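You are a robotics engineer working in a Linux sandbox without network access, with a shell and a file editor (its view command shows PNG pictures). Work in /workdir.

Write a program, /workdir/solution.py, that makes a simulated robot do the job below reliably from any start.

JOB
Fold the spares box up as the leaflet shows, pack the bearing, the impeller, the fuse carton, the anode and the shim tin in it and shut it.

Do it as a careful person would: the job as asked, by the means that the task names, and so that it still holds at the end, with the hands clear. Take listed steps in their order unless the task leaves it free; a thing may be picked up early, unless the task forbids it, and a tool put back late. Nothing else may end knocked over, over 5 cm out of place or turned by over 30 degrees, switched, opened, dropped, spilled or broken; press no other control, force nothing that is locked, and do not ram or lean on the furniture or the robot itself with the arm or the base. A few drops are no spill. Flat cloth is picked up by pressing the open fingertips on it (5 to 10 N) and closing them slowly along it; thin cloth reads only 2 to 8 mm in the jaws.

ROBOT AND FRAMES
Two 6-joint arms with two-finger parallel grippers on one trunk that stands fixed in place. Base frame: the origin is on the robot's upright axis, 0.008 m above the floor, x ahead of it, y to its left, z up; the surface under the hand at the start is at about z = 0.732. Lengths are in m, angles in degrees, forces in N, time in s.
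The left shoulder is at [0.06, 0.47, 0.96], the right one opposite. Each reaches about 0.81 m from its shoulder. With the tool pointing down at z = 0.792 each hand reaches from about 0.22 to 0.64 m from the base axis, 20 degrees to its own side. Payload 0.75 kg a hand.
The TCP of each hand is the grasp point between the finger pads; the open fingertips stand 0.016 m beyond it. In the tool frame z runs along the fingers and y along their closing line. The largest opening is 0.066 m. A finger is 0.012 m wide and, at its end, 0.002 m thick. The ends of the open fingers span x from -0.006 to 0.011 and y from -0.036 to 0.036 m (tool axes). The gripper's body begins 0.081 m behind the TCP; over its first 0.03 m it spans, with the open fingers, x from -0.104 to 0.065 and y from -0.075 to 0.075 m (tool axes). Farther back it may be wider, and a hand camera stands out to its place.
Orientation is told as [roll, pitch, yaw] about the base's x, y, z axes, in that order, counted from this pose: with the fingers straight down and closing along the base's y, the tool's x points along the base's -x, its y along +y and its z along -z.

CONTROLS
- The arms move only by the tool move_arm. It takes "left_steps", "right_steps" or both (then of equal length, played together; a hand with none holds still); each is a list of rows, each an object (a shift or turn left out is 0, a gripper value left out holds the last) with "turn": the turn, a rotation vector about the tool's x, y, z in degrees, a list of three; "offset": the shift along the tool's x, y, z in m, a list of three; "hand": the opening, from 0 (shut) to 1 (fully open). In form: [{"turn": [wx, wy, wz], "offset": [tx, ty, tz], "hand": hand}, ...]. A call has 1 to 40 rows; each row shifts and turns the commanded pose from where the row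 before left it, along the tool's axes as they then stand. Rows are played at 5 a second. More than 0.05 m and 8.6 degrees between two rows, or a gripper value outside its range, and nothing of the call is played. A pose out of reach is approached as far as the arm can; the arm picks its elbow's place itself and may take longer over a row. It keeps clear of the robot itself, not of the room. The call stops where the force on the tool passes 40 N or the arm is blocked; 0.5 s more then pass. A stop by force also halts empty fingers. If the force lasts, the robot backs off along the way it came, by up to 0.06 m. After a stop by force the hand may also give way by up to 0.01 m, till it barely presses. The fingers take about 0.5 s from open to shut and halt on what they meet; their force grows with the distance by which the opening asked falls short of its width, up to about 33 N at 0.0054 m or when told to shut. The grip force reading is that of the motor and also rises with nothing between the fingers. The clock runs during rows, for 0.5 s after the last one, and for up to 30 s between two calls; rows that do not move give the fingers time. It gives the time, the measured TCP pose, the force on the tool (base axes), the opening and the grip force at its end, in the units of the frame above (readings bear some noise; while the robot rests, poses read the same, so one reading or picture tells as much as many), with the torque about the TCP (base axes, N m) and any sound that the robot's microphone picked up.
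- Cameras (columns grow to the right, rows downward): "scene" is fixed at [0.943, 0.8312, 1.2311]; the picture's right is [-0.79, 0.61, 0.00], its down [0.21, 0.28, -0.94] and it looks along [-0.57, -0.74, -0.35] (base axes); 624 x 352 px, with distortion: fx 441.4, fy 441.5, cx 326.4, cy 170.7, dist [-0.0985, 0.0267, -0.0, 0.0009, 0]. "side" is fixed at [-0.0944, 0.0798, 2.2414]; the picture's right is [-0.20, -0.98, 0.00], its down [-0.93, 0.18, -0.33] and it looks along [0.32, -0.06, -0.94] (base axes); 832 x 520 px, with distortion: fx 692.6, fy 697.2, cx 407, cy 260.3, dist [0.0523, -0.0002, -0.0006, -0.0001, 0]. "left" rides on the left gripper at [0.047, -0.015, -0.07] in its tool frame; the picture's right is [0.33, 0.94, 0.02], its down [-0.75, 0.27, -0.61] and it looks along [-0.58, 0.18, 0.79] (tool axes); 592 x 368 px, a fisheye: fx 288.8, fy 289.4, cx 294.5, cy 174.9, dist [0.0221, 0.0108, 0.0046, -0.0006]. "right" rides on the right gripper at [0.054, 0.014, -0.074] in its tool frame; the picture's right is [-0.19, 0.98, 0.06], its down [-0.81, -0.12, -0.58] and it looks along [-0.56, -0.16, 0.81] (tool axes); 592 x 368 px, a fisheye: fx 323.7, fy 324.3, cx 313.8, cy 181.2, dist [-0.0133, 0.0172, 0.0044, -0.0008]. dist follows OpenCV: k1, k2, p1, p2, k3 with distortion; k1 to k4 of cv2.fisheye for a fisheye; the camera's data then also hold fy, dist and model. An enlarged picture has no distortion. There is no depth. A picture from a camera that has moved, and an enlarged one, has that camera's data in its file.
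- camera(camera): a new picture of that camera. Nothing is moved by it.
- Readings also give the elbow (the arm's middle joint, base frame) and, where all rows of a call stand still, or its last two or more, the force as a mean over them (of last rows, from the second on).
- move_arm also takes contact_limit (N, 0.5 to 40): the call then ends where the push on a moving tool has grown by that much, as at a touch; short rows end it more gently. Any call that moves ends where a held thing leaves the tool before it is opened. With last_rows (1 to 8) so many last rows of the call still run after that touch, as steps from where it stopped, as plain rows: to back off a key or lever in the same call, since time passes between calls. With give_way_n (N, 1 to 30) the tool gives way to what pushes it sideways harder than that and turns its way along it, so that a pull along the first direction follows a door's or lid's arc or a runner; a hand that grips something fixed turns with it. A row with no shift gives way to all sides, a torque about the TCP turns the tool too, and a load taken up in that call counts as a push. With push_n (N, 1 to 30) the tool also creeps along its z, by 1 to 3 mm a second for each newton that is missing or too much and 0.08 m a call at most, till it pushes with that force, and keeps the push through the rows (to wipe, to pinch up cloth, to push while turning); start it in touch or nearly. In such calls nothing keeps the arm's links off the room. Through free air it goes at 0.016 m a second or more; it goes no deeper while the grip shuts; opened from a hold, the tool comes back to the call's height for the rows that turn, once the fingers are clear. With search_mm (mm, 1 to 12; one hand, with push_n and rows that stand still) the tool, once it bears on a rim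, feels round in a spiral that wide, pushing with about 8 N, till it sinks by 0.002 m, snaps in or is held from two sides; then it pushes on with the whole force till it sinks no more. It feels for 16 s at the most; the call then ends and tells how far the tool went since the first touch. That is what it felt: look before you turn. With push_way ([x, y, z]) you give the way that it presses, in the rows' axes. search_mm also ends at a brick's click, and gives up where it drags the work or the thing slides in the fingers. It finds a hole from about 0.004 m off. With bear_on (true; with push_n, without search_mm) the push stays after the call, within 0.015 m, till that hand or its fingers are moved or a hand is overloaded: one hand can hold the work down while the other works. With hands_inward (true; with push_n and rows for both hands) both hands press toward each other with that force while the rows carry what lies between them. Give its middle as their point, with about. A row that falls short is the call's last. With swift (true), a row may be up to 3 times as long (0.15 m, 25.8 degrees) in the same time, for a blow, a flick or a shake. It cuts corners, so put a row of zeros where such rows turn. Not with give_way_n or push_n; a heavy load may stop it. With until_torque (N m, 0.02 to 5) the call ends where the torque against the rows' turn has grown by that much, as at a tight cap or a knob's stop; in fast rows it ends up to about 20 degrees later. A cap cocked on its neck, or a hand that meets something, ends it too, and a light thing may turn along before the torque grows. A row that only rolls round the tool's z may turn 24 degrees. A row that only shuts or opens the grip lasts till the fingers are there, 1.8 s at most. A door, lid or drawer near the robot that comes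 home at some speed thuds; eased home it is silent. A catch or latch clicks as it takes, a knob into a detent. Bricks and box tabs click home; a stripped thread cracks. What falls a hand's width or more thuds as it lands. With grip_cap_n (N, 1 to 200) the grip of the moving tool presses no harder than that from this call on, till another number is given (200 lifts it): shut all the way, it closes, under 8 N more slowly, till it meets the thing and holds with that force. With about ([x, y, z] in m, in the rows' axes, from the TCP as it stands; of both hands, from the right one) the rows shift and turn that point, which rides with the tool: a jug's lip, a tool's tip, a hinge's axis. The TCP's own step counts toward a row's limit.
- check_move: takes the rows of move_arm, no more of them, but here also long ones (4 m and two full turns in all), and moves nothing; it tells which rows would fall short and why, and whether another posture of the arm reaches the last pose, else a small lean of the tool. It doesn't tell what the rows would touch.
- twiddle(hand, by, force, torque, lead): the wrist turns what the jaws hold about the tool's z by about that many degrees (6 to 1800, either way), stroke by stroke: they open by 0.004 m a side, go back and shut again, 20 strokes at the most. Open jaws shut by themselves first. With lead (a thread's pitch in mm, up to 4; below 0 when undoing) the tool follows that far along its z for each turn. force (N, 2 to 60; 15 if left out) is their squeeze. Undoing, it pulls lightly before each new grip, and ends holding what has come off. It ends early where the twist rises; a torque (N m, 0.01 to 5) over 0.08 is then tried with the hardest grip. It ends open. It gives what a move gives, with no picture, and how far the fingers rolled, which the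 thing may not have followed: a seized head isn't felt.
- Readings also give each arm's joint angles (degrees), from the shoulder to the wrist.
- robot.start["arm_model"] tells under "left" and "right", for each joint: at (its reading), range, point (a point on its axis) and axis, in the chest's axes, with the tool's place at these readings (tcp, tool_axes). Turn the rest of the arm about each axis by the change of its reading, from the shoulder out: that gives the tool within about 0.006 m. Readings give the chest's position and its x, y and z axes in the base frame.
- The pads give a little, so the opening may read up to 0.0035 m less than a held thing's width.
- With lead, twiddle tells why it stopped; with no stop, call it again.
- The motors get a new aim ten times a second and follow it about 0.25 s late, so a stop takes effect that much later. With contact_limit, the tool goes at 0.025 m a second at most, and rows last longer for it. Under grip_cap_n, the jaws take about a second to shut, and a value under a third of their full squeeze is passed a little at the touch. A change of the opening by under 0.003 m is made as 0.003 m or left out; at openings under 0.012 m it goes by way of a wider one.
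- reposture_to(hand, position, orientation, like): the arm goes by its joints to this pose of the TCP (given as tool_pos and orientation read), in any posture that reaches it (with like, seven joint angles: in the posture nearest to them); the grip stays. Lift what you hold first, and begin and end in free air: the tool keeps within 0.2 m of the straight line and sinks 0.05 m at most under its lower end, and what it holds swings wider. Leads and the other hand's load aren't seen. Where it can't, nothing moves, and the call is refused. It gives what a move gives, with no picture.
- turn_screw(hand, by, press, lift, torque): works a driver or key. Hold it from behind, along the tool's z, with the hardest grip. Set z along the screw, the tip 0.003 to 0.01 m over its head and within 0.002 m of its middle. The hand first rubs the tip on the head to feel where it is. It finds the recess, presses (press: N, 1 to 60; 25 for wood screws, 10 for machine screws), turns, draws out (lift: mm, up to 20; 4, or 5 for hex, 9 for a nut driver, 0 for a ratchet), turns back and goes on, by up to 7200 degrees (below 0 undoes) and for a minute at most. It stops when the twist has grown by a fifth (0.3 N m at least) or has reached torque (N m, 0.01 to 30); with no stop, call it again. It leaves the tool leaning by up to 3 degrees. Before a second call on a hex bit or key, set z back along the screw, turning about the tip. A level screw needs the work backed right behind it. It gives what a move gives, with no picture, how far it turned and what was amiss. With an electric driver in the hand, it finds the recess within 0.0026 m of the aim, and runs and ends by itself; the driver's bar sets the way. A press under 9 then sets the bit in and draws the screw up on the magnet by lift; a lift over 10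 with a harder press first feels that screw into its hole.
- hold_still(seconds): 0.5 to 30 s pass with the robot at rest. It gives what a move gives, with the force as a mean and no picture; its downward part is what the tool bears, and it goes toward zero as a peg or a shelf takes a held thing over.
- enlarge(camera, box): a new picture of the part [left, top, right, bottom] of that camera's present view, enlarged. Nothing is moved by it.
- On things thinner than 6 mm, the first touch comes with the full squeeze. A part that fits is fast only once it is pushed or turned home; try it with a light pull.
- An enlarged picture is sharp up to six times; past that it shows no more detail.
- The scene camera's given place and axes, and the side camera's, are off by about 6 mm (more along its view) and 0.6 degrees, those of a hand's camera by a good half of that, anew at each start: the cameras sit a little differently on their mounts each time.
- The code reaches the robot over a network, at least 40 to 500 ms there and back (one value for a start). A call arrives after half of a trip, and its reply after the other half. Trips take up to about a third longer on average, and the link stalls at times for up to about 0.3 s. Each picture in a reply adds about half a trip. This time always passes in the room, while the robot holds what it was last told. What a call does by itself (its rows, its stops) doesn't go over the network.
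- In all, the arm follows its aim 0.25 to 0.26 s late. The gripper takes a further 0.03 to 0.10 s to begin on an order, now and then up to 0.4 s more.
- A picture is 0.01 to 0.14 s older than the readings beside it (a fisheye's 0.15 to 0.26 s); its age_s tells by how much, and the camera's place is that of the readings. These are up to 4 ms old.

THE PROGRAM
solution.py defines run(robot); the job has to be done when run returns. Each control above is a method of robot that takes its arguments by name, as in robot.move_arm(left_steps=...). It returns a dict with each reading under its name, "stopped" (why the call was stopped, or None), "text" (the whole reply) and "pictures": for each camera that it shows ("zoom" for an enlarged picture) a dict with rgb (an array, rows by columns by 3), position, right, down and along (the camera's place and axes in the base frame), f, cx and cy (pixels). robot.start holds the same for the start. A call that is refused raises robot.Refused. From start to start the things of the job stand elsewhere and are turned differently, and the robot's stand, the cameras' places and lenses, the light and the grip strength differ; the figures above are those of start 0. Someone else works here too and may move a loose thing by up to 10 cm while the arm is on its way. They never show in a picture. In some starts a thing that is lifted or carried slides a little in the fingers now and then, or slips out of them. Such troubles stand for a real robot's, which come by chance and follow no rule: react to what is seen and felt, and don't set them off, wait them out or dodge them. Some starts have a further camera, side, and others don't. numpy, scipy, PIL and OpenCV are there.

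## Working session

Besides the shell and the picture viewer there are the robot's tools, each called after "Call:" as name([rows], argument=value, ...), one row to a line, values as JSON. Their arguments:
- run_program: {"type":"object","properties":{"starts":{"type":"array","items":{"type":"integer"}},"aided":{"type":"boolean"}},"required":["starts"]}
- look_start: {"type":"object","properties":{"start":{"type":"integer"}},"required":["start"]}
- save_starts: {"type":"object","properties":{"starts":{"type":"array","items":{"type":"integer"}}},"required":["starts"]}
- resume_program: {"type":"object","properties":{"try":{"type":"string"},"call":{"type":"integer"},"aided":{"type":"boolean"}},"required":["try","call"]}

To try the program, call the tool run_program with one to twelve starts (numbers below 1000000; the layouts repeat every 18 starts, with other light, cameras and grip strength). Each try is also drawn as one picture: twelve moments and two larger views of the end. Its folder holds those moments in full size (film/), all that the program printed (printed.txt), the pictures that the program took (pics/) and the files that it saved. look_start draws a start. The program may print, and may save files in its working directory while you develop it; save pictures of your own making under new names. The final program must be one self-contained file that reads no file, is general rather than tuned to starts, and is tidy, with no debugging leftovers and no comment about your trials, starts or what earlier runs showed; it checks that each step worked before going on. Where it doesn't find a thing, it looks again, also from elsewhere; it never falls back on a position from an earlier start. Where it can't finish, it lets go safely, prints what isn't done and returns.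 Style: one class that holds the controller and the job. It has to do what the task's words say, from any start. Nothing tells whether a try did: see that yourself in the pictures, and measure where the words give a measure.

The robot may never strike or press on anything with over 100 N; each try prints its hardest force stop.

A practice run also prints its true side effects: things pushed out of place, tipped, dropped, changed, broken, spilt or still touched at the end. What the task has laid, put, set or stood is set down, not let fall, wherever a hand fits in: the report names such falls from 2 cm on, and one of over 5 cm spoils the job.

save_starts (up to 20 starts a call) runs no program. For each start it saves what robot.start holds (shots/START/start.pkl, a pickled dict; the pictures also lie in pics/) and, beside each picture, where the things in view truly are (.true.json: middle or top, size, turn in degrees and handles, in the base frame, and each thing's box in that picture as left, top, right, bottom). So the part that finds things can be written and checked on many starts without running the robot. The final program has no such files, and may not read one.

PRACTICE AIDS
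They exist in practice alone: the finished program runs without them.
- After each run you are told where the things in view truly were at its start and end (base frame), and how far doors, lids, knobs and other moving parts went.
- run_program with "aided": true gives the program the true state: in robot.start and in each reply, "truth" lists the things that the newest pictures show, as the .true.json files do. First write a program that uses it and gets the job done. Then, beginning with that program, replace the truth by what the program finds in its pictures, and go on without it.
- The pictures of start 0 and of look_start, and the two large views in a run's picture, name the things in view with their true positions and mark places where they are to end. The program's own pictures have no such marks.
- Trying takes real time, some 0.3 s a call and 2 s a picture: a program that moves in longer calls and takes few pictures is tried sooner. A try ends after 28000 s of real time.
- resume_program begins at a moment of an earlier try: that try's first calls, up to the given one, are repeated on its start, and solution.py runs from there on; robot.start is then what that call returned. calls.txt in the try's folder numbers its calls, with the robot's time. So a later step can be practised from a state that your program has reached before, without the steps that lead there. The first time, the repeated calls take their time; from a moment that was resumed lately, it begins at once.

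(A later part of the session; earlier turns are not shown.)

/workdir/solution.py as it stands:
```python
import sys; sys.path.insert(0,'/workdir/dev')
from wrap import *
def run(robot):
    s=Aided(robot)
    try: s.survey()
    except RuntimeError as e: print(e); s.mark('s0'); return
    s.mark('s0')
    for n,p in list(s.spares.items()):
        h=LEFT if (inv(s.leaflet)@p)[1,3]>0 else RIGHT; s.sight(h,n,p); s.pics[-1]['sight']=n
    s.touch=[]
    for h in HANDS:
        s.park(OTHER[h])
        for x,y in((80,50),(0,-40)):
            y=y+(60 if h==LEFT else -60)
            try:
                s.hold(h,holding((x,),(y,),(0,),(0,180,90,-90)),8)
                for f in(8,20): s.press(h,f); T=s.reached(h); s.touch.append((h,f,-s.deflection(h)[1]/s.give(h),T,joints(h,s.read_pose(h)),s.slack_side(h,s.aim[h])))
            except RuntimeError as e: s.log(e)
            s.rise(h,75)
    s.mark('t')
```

```bash
cd /workdir && wc -l src/*.py dev/*.py && cat build.py
```

```text
   350 src/a_head.py
   195 src/a_strokes.py
   237 src/b_motion.py
   225 src/c_see.py
    25 src/d_look.py
   370 src/e_job.py
    19 dev/cal1.py
    30 dev/cal2.py
    29 dev/cal3.py
   170 dev/core.py
    26 dev/dry.py
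     8 dev/ed.py
    33 dev/fake.py
    30 dev/geo.py
    20 dev/grip.py
    18 dev/hinge.py
    18 dev/id1.py
    18 dev/lay.py
    29 dev/lib0.py
    25 dev/map.py
    24 dev/mont.py
    35 dev/plan.py
    18 dev/rect.py
     5 dev/tipchk.py
    14 dev/top.py
    55 dev/vis.py
   102 dev/wrap.py
  2128 total
"""src/*.py -> main.py (and with 'final' -> solution.py)"""
import glob,sys
s=''.join(open(f).read() for f in sorted(glob.glob('/workdir/src/*.py'))).rstrip()+'\n'
open('/workdir/main.py','w').write(s)
if 'final' in sys.argv: open('/workdir/solution.py','w').write(s)
```

```bash
cd /workdir && cat src/a_head.py src/a_strokes.py
```

```text
"""Fold the spares box, pack the five spares in it and shut it.

Lengths are in mm and angles in degrees, except in the calls to the robot.
Box frame: origin in the middle of the base panel, +X away from the robot, +Y toward the lid.
Hand frame: origin between the fingertips, z toward the wrist, y along the closing line.
"""
from itertools import product

import cv2
import numpy as np
from scipy.ndimage import map_coordinates
from scipy.optimize import least_squares
from scipy.spatial import cKDTree
from scipy.spatial.transform import Rotation

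LEFT, RIGHT = HANDS = ("left", "right")
OTHER = {LEFT: RIGHT, RIGHT: LEFT}
SIDES = {1: "far", -1: "near"}


def require(condition, complaint):
    if not condition:
        raise RuntimeError(complaint)


# ---------------------------------------------------------------- geometry

def sin(a):
    return np.sin(np.radians(a))


def cos(a):
    return np.cos(np.radians(a))


def atan2(y, x):
    return np.degrees(np.arctan2(y, x))


def norm(v):
    return np.linalg.norm(v, axis=-1)


def unit(v):
    return v / (norm(v)[..., None] + 1e-12)


def at(x=0, y=0, z=0):
    place = np.stack(np.broadcast_arrays(x, y, z), -1)
    frame = np.zeros(place.shape[:-1] + (4, 4)) + np.eye(4)
    frame[..., :3, 3] = place
    return frame


def turn(axis, angle):
    frame = np.zeros(np.shape(angle) + (4, 4)) + np.eye(4)
    i, j = (axis + 1) % 3, (axis + 2) % 3
    frame[..., i, i] = frame[..., j, j] = cos(angle)
    frame[..., j, i] = sin(angle)
    frame[..., i, j] = -sin(angle)
    return frame


def rx(angle):
    return turn(0, angle)


def ry(angle):
    return turn(1, angle)


def rz(angle):
    return turn(2, angle)


def inv(frame):
    return np.linalg.inv(frame)


def apply(frame, points):
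    """Points (n, 3) of one frame or of many, in the parent frame."""
    return np.asarray(points, float) @ np.swapaxes(frame[..., :3, :3], -1, -2) + frame[..., None, :3, 3]


def from_vector(v):
    frame = at(*v[:3])
    frame[:3, :3] = Rotation.from_rotvec(v[3:], degrees=True).as_matrix()
    return frame


def to_vector(frame):
    spin = Rotation.from_matrix(frame[..., :3, :3]).as_rotvec(degrees=True)
    return np.concatenate([frame[..., :3, 3], spin], -1)


def yaw(frame):
    return atan2(frame[..., 1, 0], frame[..., 0, 0])


def tool(x, y, z, lean_x=0, lean_y=0, heading=0, finger=0):
    """Hand pose with the point `finger` of its closing line at x, y, z and the wrist leaning toward +X, +Y."""
    return at(x, y, z) @ rx(np.negative(lean_y)) @ ry(lean_x) @ rz(heading) @ at(0, np.negative(finger), 0)


def beyond(points, low, high):
    """Signed distance of points from a block."""
    out = np.maximum(low - points, points - high)
    return norm(np.maximum(out, 0)) + np.minimum(out.max(-1), 0)


# ---------------------------------------------------------------- the arms

SHOULDER = {LEFT: (60, 470, 960), RIGHT: (60, -470, 960)}
UPPER_ARM, FOREARM, WRIST_TO_TCP = (59.55, 0, 300), 300, 199.74
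JOINT_SIGN = {LEFT: np.array([-1, 1, 1, -1, 1, -1]), RIGHT: np.ones(6)}
# The lower bounds of elbow and wrist keep the arm off its singular postures.
JOINT_LOW, JOINT_HIGH = np.array([-170, -100, 24, -170, 12, -170]), np.array([170, 64, 172, 170, 123, 170])
TCP_TO_HAND = at(4, 0, 16) @ ry(180)
JAWS = 66
SHOULDER_STIFFNESS = 5200  # N mm a degree
PLATE = np.array([[-400, -700, 0], [170, 700, 833]])  # the robot's own mounting plate
HOME = {LEFT: at(300, 400, 1010), RIGHT: at(300, -400, 1010)}
# Balls (x, y, z, radius) round one finger, and round the rest of the hand.
FINGER_BALLS = np.array([(0, 1, 4, 4), (2, 5, 18, 8), (4, 10, 35, 12), (7, 14, 60, 17)])
HAND_BALLS = np.array([(x, y, 101, 9) for x in (-7, 15) for y in (-66, 66)]
                      + [(4, y, 111, 20) for y in (-55, -28, 0, 28, 55)]
                      + [(4, 0, 141, 33), (4, 0, 181, 30), (86, 0, 121, 32), (49, 0, 131, 22)])
FOREARM_BALLS = np.array([(0, 0, z, 33) for z in range(FOREARM, 0, -50)])
LOAD_BALLS = np.array([(x, y, 5, 14) for x in (-16, 16) for y in (-16, 16)])
TIP_CORNER = (-3.5, 34.7, 0)  # the corner of an open finger that stands out in its hand's pictures
FINGER_HULL = np.array([(-5, -1, -1), (6, -1, -1), (-5, 2, -1), (6, 2, -1), (-12, 3, 50), (-12, 25, 50),
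                        (24, 3, 50), (24, 25, 50), (-20, 4, 72), (-20, 28, 72), (28, 4, 72), (28, 28, 72)])


def links(hand, q):
    """Frames of the elbow, the wrist and the hand for joint angles (..., 6)."""
    q = np.moveaxis(q, -1, 0)
    elbow = at(*SHOULDER[hand]) @ rz(q[0]) @ ry(q[1]) @ at(*UPPER_ARM) @ ry(q[2])
    wrist = elbow @ at(z=FOREARM) @ rz(q[3])
    return elbow, wrist, wrist @ ry(q[4]) @ rz(q[5]) @ at(z=WRIST_TO_TCP) @ TCP_TO_HAND


def forward(hand, q):
    return links(hand, q)[2]


def joints(hand, pose):
    """Joint angles for hand poses; out of reach, the elbow's goes on below its range."""
    flange = pose @ inv(at(z=WRIST_TO_TCP) @ TCP_TO_HAND)
    x, y, z = np.moveaxis(flange[..., :3, 3] - SHOULDER[hand], -1, 0)
    upper, crank = np.hypot(UPPER_ARM[0], UPPER_ARM[2]), atan2(UPPER_ARM[0], UPPER_ARM[2])
    c = (x * x + y * y + z * z - upper ** 2 - FOREARM ** 2) / (2 * upper * FOREARM)
    bend = np.degrees(np.arccos(np.clip(c, -1, 1)))
    waist = atan2(y, x)
    shoulder = atan2(np.hypot(x, y), z) - atan2(FOREARM * sin(bend), upper + FOREARM * cos(bend)) - crank
    m = ry(-shoulder - bend - crank) @ rz(-waist) @ flange
    return np.stack([waist, shoulder, bend + crank - 60 * np.maximum(c - 1, 0),
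                     atan2(m[..., 1, 2], m[..., 0, 2]), np.degrees(np.arccos(np.clip(m[..., 2, 2], -1, 1))),
                     atan2(m[..., 2, 1], -m[..., 2, 0])], -1)


def lag(hand, q, way):
    """How far gravity and friction leave each joint from its command, after it has moved that way."""
    elbow, wrist, pose = links(hand, q)
    outward = np.array([cos(q[0]), sin(q[0]), 0]) / 1000
    e, w, g = elbow[:3, 3], wrist[:3, 3], apply(pose, [(24, 0, 113)])[0]
    masses = [(.545, e), (.73, e + .625 * (w - e)), (.705, g)]
    at_shoulder, at_elbow = (9.81 * sum(m * (p - o) @ outward for m, p in masses) for o in (SHOULDER[hand], e))
    at_wrist = np.cross(g - w, [0, 0, -.0069])
    middle = [0, .35 + .152 * at_shoulder, .09 * at_elbow,
              1.3 * wrist[:3, 2] @ at_wrist, .4 * wrist[:3, 1] @ at_wrist, 0]
    return middle - way * [.16, .64 + .074 * at_shoulder, .33 + .06 * at_elbow, .22, .3, .22]


def balls(hand, q, opening, loaded=False):
    """Centres and radii of balls round the fingers (the first eight), the hand, the forearm and a held spare."""
    elbow, _, pose = links(hand, q)
    finger = FINGER_BALLS + [0, opening / 2, 0, 0]
    lens = [(-52, 15 if hand == RIGHT else -15, 102, 22)]
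    groups = [(pose, np.vstack([finger, finger * [1, -1, 1, 1], HAND_BALLS, lens])), (elbow, FOREARM_BALLS)]
    if loaded:
        groups.append((at(*np.moveaxis(pose[..., :3, 3], -1, 0)), LOAD_BALLS))
    return (np.concatenate([apply(frame, group[:, :3]) for frame, group in groups], -2),
            np.concatenate([group[:, 3] for _, group in groups]))


# ---------------------------------------------------------------- the blank

def mirrored(half):
    return half + [(-x, y) for x, y in half[::-1]]


def blank_panels():
    """name: parent, its crease (x, y, direction in which the panel leaves it), convex pieces of its outline."""
    tab = [(35.5, -180), (71, -180), (71, -184.8), (69, -187.4), (37.2, -187.4), (35.5, -184.8)]
    panels = {
        "base": (None, (0, 0, 0), [mirrored([(96.6, -81.8), (96.6, 81.7)])]),
        "front wall": ("base", (0, -81.8, -90), [mirrored([(98.1, -131.7), (98.1, -81.8)])]),
        "wall top": ("front wall", (0, -130.6, -90), [mirrored([(94.2, -137.4), (94.2, -130.6)])]),
        "inner wall": ("wall top", (0, -137.4, -90),
                       [mirrored([(90.8, -184.8), (93.6, -137.4)]), tab, [(-x, y) for x, y in tab]]),
        "back wall": ("base", (0, 81.7, 90), [mirrored([(96.7, 81.7), (96.7, 131.7)])]),
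        "lid": ("back wall", (0, 130.9, 90), [mirrored([(93, 130.9), (93, 284.8)])]),
        "flap": ("lid", (0, 283.8, 90), [mirrored([(87, 283.8), (75.4, 324)])])}
    for g, name in SIDES.items():
        def flip(outline):
            return [[(g * x, y) for x, y in outline]]
        side, outward = name + " side", 90 - 90 * g
        panels[side] = ("base", (g * 96.6, 0, outward), flip([(96.6, -79), (145.2, -79), (145.2, 79), (96.6, 79)]))
        panels[name + " front ear"] = (side, (0, -78.2, -90), flip(
            [(100, -138.2), (133.3, -138.2), (143.3, -119), (143.3, -78.2), (100, -78.2)]))
        panels[name + " back ear"] = (side, (0, 78.3, 90), flip(
            [(100, 78.3), (143.3, 78.3), (143.3, 115.3), (133.3, 134.8), (100, 134.8)]))
        panels[name + " wing"] = ("lid", (g * 92, 0, outward), flip(
            [(92, 137.5), (100.5, 139), (108.5, 144.4), (117, 154), (125, 166.5), (132.6, 182), (132.6, 261), (92, 277)]))
    return panels


PANELS = blank_panels()
CREASE = {name: at(x, y) @ rz(a) for name, (_, (x, y, a), _) in PANELS.items()}
FROM_CREASE = {name: inv(frame) for name, frame in CREASE.items()}
PIECES = [(name, np.array([(x, y, z) for z in (-1.5, 1.5) for x, y in outline]))
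          for name, (_, _, outlines) in PANELS.items() for outline in outlines]
FRONT_FOLDED = {"front wall": 89.5, "wall top": 80, "inner wall": 99, "far side": 89, "near side": 89,
                "far front ear": 90, "near front ear": 90}
LEAFLET_SIZE, LEAFLET_LEAN = (420, 300), 30  # its frame lies in the middle of its foot, with x into it
REAR_STAND, RIB_DEPTH = np.array([(185, -230, -20), (500, 320, 280)]), 75


def panel_frames(angles):
    """For each panel, the frame that takes its points from the flat blank to the folded box."""
    frames = {}
    for name, (parent, _, _) in PANELS.items():
        frames[name] = frames.get(parent, np.eye(4))
        if angles.get(name):
            frames[name] = frames[name] @ CREASE[name] @ ry(-angles[name]) @ FROM_CREASE[name]
    return frames


def prisms(frame, angles):
    frames = panel_frames(angles)
    return [apply(frame @ frames[name], corners) for name, corners in PIECES]


def rim(corners):
    """Short stretches (n, 2, 3) along the edges of both faces of a prism."""
    lines = [np.linspace(a, b, 2 + int(norm(b - a) / 3)) for face in np.split(corners, 2)
             for a, b in zip(face, np.roll(face, 1, 0))]
    return np.vstack([np.stack([line[:-1], line[1:]], 1) for line in lines])


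STRETCHES = np.vstack([rim(corners) for _, corners in PIECES])
STRETCH_PANEL = np.concatenate([[list(PANELS).index(name)] * len(rim(corners)) for name, corners in PIECES])


def stretches(frame, angles, which=slice(None)):
    return apply((frame @ np.array(list(panel_frames(angles).values())))[STRETCH_PANEL[which]], STRETCHES[which])


def box_distance(points, angles, pieces=PIECES):
    """Distance of points (box frame) from the nearest panel."""
    frames = panel_frames(angles)
    return np.min([beyond(apply(inv(frames[name]), points), corners.min(0), corners.max(0))
                   for name, corners in pieces], 0)


# ---------------------------------------------------------------- the hand cameras

def project(picture, points):
    x, y, z = np.moveaxis(points, -1, 0)
    k, r = picture["dist"], np.hypot(x, y) + 1e-9
    t = np.minimum(np.arctan2(r, z), 1.7)
    s = t * (1 + k[0] * t ** 2 + k[1] * t ** 4 + k[2] * t ** 6 + k[3] * t ** 8) / r
    return np.stack([picture["cx"] + picture["f"] * x * s, picture["cy"] + picture["fy"] * y * s], -1)


def rays(picture, pixels):
    if not len(pixels):
        return np.zeros((0, 3))
    matrix = np.array([[picture["f"], 0, picture["cx"]], [0, picture["fy"], picture["cy"]], [0, 0, 1]])
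    flat = cv2.fisheye.undistortPoints(np.array(pixels, float)[:, None], matrix, np.array(picture["dist"], float))
    return unit(np.c_[flat[:, 0], np.ones(len(flat))])


def outside(sights, solids):
    """Angle (radians) by which each ray passes outside the outline of convex prisms; negative inside."""
    nearest = np.full(len(sights), np.inf)
    for size in {len(corners) for corners in solids}:
        corners = unit(np.array([c for c in solids if len(c) == size]))
        ring = np.arange(size // 2)
        ahead = np.roll(ring, 1)
        planes = unit(np.cross(corners[:, np.r_[ring, ring + size // 2, ring]],
                               corners[:, np.r_[ahead, ahead + size // 2, ring + size // 2]]))
        planes = np.concatenate([planes, -planes], 1)
        reach = (planes @ np.swapaxes(corners, 1, 2)).max(2)
        bounding = np.argsort(reach, 1)[:, :size // 2 + 2, None]
        gaps = np.take_along_axis(planes, bounding, 1) @ sights.T - np.take_along_axis(reach[..., None], bounding, 1)
        nearest = np.minimum(nearest, gaps.max(1).min(0))
    return nearest


def match_edges(picture, view, angles, gate):
    """Pair a picture's edge points with stretches of the box's outline that are near and face the same way."""
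    ends, pixel = stretches(view, angles), 1 / picture["f"]
    index = np.tile(np.arange(len(ends)), 2)
    sights, across = unit(ends.mean(1))[index], unit(np.cross(ends[:, 0], ends[:, 1]))
    outward = np.vstack([across, -across])
    bare = outside(sights + 2 * pixel * outward, prisms(view, angles)) > 1.8 * pixel
    weight = (gate + 4) * pixel / .6
    tree = cKDTree(np.c_[sights, weight * outward][bare])
    distance, nearest = tree.query(np.c_[picture["edges"], weight * picture["outward"]])
    close = distance < (gate + 4) * pixel
    return picture["edges"][close], index[bare][nearest[close]]


def fit_outline(pictures, model, spread, gates=(30, 12, 4, 2)):
    """Fit parameters, expected within `spread` of 0, for which model(x) gives the box's views and fold angles."""
    x = np.zeros(len(spread))
    for gate in gates:
        views, angles = model(x)
        pairs = [match_edges(picture, view, angles, gate) for picture, view in zip(pictures, views)]

        def misses(v):
            views, angles = model(v)
            parts = []
            for picture, view, (sights, which) in zip(pictures, views, pairs):
                ends = stretches(view, angles, which)
                miss = picture["f"] * (sights * unit(np.cross(ends[:, 0], ends[:, 1]))).sum(1) / (gate / 3)
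                parts.append(np.sign(miss) * np.sqrt(np.log1p(miss ** 2)))
            return np.concatenate([v / spread * max(gate / 6, 1), *parts])

        fit = least_squares(misses, x, x_scale=spread, max_nfev=10, ftol=1e-3)
        x = fit.x
    return x, fit.jac[len(x):], fit.fun[len(x):]


def on_plane(camera, sights, height):
    """Where rays meet a level plane."""
    way = sights @ camera[:3, :3].T
    return camera[:3, 3] + way * ((camera[2, 3] - height) / np.maximum(-way[:, 2], .02))[:, None]


def grow(mask, size):
    return cv2.dilate(mask.astype("u1"), cv2.getStructuringElement(cv2.MORPH_ELLIPSE, (size, size))) > 0


def shrink(mask, size):
    return ~grow(~mask, size)


# ---------------------------------------------------------------- the strokes
# Each gives its variants as an array (variants, poses, 4, 4) of hand poses in the box frame, the preferred one first.

def variants(stroke, *options):
    return np.array([stroke(*choice) for choice in product(*options)])


def lid_frame(back, lid=0):
    return at(0, 81.7) @ rx(back) @ at(0, 49.2) @ rx(lid) @ at(0, -130.9)


def tipped(angle):
    return at(0, -83, angle * .7) @ rx(angle) @ at(0, 83)


def holding(xs, ys, leans, headings):
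    """Both open fingertips come down on the card."""
    return variants(lambda x, y, lean, heading: tool(x, y, [75, 17, 5], 0, lean, heading), xs, ys, leans, headings)


BACK_PIN = holding((0,), (62,), (-25, -35), (-90, -75))
BACKSTOP = variants(lambda heading: tool(0, [-135, -85], [60, 40], 0, -55, heading), (90, -90))


def wall_grip(leans=(0,), headings=(0, 180)):
    """The fingers come down on both faces of the finished front wall."""
    return variants(lambda lean, x, heading: tool(x, -78.4, [75, 22], 0, lean, heading), leans, (0, -30, 30), headings)


STRADDLE_REACH = {"far side": 49, "near side": 49, "wall top": 54.6}


def straddle(panel):
    """One fingertip pins the card inside a crease, and the other lifts the panel by its edge."""
    inside = 62 - STRADDLE_REACH[panel]
    return variants(lambda along, g: CREASE[panel] @ tool(-inside, along, 4, [0, 3, -38], 0, 90 * g, 33 * g),
                    (0, -20, 20) if panel == "wall top" else (0, -30, 30, -60, 60), SIDES)


def straddle_stroke(panel, upright, roll):
    """Poses and openings of a whole straddle; it starts rolled so that the outer fingertip lies below the card's face."""
    reach, local = STRADDLE_REACH[panel], FROM_CREASE[panel] @ upright
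    g, pinned = np.sign(local[1, 0]), 59.5 - reach
    up, down = np.r_[roll + np.arange(1, 5), 5, 10, 15, 21, 27, 33, 38], np.linspace(33, 5, 5)
    spans = np.sqrt(reach ** 2 - (2 + pinned * sin(up)) ** 2) + pinned * cos(up)
    spans = np.r_[[JAWS] * 3, spans, np.linspace(spans[-1] + 4, JAWS, 5)]
    inside = pinned + np.r_[[2.5] * 3, [0] * 4, 1 + .15 * up[4:], .1 * down]
    z = np.r_[60, 14, [4] * 5, [3] * 12]
    poses = CREASE[panel] @ tool(-inside, local[1, 3], z, -np.r_[[roll] * 3, up, down], 0, 90 * g, g * spans / 2)
    return poses, spans - np.r_[[0] * 3, [8] * 11, [0] * 5]


def side_sweep(g, end, start=15):
    """The outer finger takes a side by its raised edge, near that end, and folds it well past upright."""
    up, over = np.linspace(min(start, 70), 90, 6), np.array([110, 130, 150, 172, 140, 110, 80])
    outward = np.r_[[49 * cos(start) + 6] * 3, 37 * cos(up) - 3, 36 * cos(over) - 3 * sin(over), 18]
    z = np.r_[70, 14, 4, 49 * sin(up) - min(49 * sin(start) - 1, 15), 36 * sin(over) + 4, 70]
    return variants(lambda lean, y, heading: tool(g * (96.6 + outward), end * y, z, 0, end * lean, heading,
                                                  -33 * g * sin(heading)), (12, 24), (35, 58), (90 * end,))


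def ear_sweep(g, end):
    """The outer finger swings an ear in; `end` is -1 at the front, where the sides still lean out, and 1 at the back."""
    a = np.r_[-25, np.linspace(-25, 130 + 10 * end, 12), 105, 85, 60, 60]
    x, y = g * (100 - 45 * sin(a) - .4 * (end < 0) * np.minimum(a, 0)), end * (78 + 45 * cos(a))
    z = np.r_[80, 20 + (end < 0) * (13 * sin(a[1:-1].clip(0)) - 7), 80]
    return variants(lambda inward, lean: tool(x, y, z, -g * inward, end * lean + 4, 90 * end, -33 * g * end),
                    (0, 7), (16, 28))


EAR_PINCH = np.array([(36, 115, 75, 50), (36, 115, 22, 50), (36, 70, 22, 50), (33, 58, 22, 44), (28, 48, 22, 36),
                      (21, 42, 22, 27), (14, 39, 22, 19), (8, 38, 22, 13), (1.5, 38, 22, 3)])


def ear_pinch(g):
    """The inner finger takes a back ear on round, till the jaws press it flat against its side."""
    inside, y, z, opening = EAR_PINCH.T
    return variants(lambda lean, heading: tool(g * (96.6 - inside + opening / 2), y, z, 0, lean, heading),
                    (20, 32), (90, -90))


def wall_lift():
    """Both fingertips slide under the raised front edge and stand the front wall up."""
    a = np.r_[0, 5, 10, 15, 22, np.arange(30, 106, 15), 85, 65, 45, 30]
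    radius = np.interp(a, [0, 15, 45], [94, 90, 85])
    y, z = np.r_[[-197] * 3, -87 - radius * cos(a), -185], np.r_[50, 12, 3, np.maximum(radius * sin(a), 2), 110]
    return variants(lambda lean, heading: tool(0, y, z, 0, lean, heading), (-20, -28), (-90, 90))


def side_grip(leans=(38, 46), ys=(25, 45)):
    return variants(lambda lean, y, heading: tool([106, 106, 97], y, [90, 50, 28], 0, lean, heading), leans, ys, (-90, 90))


# Place of the pushing fingertip, leans, heading, opening, and by how much the jaws squeeze.
ROLL_OVER = np.array([
    (-55, -175, 115, 0, -16, -78, 66, 0), (-55, -160, 68, 0, -16, -78, 66, 0), (-55, -125, 86, -5, -10, -78, 66, 0),
    (-58, -75, 90, -15, 0, -78, 66, 0), (-62, -48, 74, -22, 8, -78, 66, 0), (-60, -40, 56, -22, 8, -78, 66, 0),
    (-57, -40, 56, -24, 8, -78, 55, 2), (-55, -40, 56, -24, 8, -78, 44, 5), (-55, -39, 56, -24, 8, -78, 44, 5),
    (-55, -38, 38, -20, 8, -78, 44, 3), (-55, -45, 26, -20, 8, -78, 46, 0), (-55, -45, 26, -6, 0, -78, 66, 0),
    (-55, -46, 26, -4, -2, -52, 66, 0), (-55, -47, 26, -2, -4, -26, 66, 0), (-55, -48, 26, 0, -6, 0, 66, 0),
    (-55, -51, 24, 0, -6, 0, 35, 0), (-54, -58, 16, 0, 2, 0, 30, 0), (-53, -58, 10, 0, 12, 0, 30, 0),
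    (-52, -63, 10, 0, 12, 0, 24, 24), (-52, -72, 10, 0, 12, 0, 16, 16), (-52, -78, 10, 0, 3, 0, 9, 9)])


def roll_over():
    """One finger rolls the front wall over while the other draws the near side upright; then both pinch it."""
    return tool(*ROLL_OVER.T[:6], ROLL_OVER[:, 6] / 2)[None]


def lid_lift():
    """The jaws take the flap of the tipped box and swing the lid and the back wall upright."""
    def stroke(lean, heading):
        back = np.array([10, 22, 36, 50, 64, 78, 91, 75, 58, 42, 42])
        lid = np.array([26, 12, 10, 9, 9, 9, 9, 6, 3, 0, 0])
        y = np.array([294, 299, 300, 300, 300, 300, 300, 298, 296, 294, 350])
        taken = at(0, -6, -2) @ tipped(19) @ lid_frame(-2, -1) @ tool(0, [380, 350, 294], [60, 0, 0], 0, 94, heading)
        return np.concatenate([taken, lid_frame(back, lid) @ tool(0, y, 0, 0, 90 + lean * back / 90, heading)])
    return variants(stroke, (8, 16), (0, 180))


def wing_frame(g, lid, angle):
    return lid @ at(92 * g) @ ry(-g * np.asarray(angle))


def wing_lift(g, lid, start=0):
    """From the flap's side the jaws take a wing by its faces and break its crease."""
    angles, y = [start, start, 25, 40, 60, 75, 88, 70, 48, 48], np.r_[345, [251] * 8, 345]
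    return variants(lambda splay, heading: wing_frame(g, lid, angles) @ at(27 * g, y) @ rz(-g * splay)
                    @ tool(0, 0, 0, 0, 90, heading), (8, 0, 20), (90 + 90 * g, 90 - 90 * g))


WING_PINCH = np.array([(45, 345, 10, 24), (45, 246, 10, 24), (26, 246, 14, 28), (14, 246, 21, 35), (0, 246, 25, 38),
                       (-14, 246, 25, 36), (-25, 246, 21, 29), (-32, 246, 15, 21), (-34, 246, 8, 13),
                       (-30, 246, 1.5, 3)])


def wing_pinch(g, lid):
    """The upper finger takes a wing on over, till the jaws press it flat against the lid."""
    outward, y, above, opening = WING_PINCH.T
    return variants(lambda splay, heading: lid @ at(g * (92 + outward), y, above - opening / 2) @ rz(splay)
                    @ tool(0, 0, 0, 0, 90, heading), (0, -12, 12), (0, 180))


def flap_fold(back, lid, start):
    """The jaws take the flap by its faces and turn it in, letting the lid sink meanwhile."""
    angles = np.array([start, start, 25, 40, 60, 80, 95, 108, 85, 55, 55])
    sunk = np.array([0, 0, .1, .2, .3, .4, .45, .5, .3, 0, 0])
    frames = lid_frame(back * (1 - sunk), lid) @ at(0, 283.8) @ rx(angles)
    return variants(lambda x, heading: frames @ tool(x, np.r_[65, [14] * 9, 65], 0, 0, 90, heading), (0, 30, -30), (0, 180))


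# Angles of back wall and lid, how far from its crease the upper finger pushes the lid, and the hand's lean.
LID_PUSH = np.array([(15, 0, 200, 72), (17, 0, 140, 72), (30, 0, 135, 76), (50, 2, 115, 70), (70, 4, 90, 62),
                     (90, 6, 62, 55), (92, 25, 57, 53), (92, 45, 55, 50), (92, 62, 56, 37)])


def lid_push():
    """The upper finger raises the lid and tips it over the box; the lower one ends behind the back wall."""
    back, lid, lever, lean = LID_PUSH.T
    tips = (lid_frame(back, lid) @ at(0, 130.9 + lever, -3))[:, :3, 3].T
    opening = np.interp(back, [30, 70], [0, JAWS])
    return variants(lambda x, heading: at(x) @ tool(*tips, 0, lean, heading, -opening / 2 * cos(heading)),
                    (0, 30, -30), (0, 180))


# Slope of the lid, angle of the flap, the lower finger's place on it, and an allowance for the arm's give.
FLAP_TUCK = np.array([(44, 45, 29, 0), (32, 48, 29, 0), (22, 53, 29, 0), (22, 65, 29, 2), (22, 80, 29, 5), (21, 95, 29, 9),
                      (19, 104, 29, 12), (15, 104, 29, 12), (10.5, 102, 29, 12), (10, 65, 29, 4), (8, 30, 40, 0),
                      (4, 5, 40, 0), (0, -8, 40, 0)])


def flap_tuck():
    """With a fingertip on either side of the flap's crease, the jaws bend it in and take it down behind the front wall.

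    The openings are given as well.
    """
    slope, angle, lever, give = FLAP_TUCK.T
    crease = at(0, give) @ lid_frame(88, 92 - slope) @ at(0, 283.8)
    upper, lower = (crease @ at(0, -20, -1.5))[:, :3, 3], (crease @ rx(angle) @ at(0, lever, -1.5))[:, :3, 3]
    openings, lean = norm(upper - lower), -atan2(*(upper - lower).T[:0:-1])
    return variants(lambda heading: tool(*upper.T, 0, lean, heading, openings / 2 * cos(heading)), (0, 180)), openings


# Length, width, and the squeeze (N) that each spare is held with.
SPARES = {"bearing": (47, 47, 25), "impeller": (46, 46, 14), "fuse carton": (56, 38, 5), "anode": (52, 30, 25),
          "shim tin": (44, 44, 14)}
SLOTS = at([50, -50, 50, -50, 0], [39, 39, -32, -32, 3], 1.5)
PITCHES = np.array([0, 12, -12, 24, -24, 35, -35, 45, -45])


def grasp(heading, pitch, roll=0):
    """Hand pose in the frame of a spare, whose origin lies under its middle, with x along its length."""
    return at(z=12) @ rz(heading) @ ry(pitch) @ rx(roll) @ at(z=-7 + np.abs(roll) / 2.5)
```

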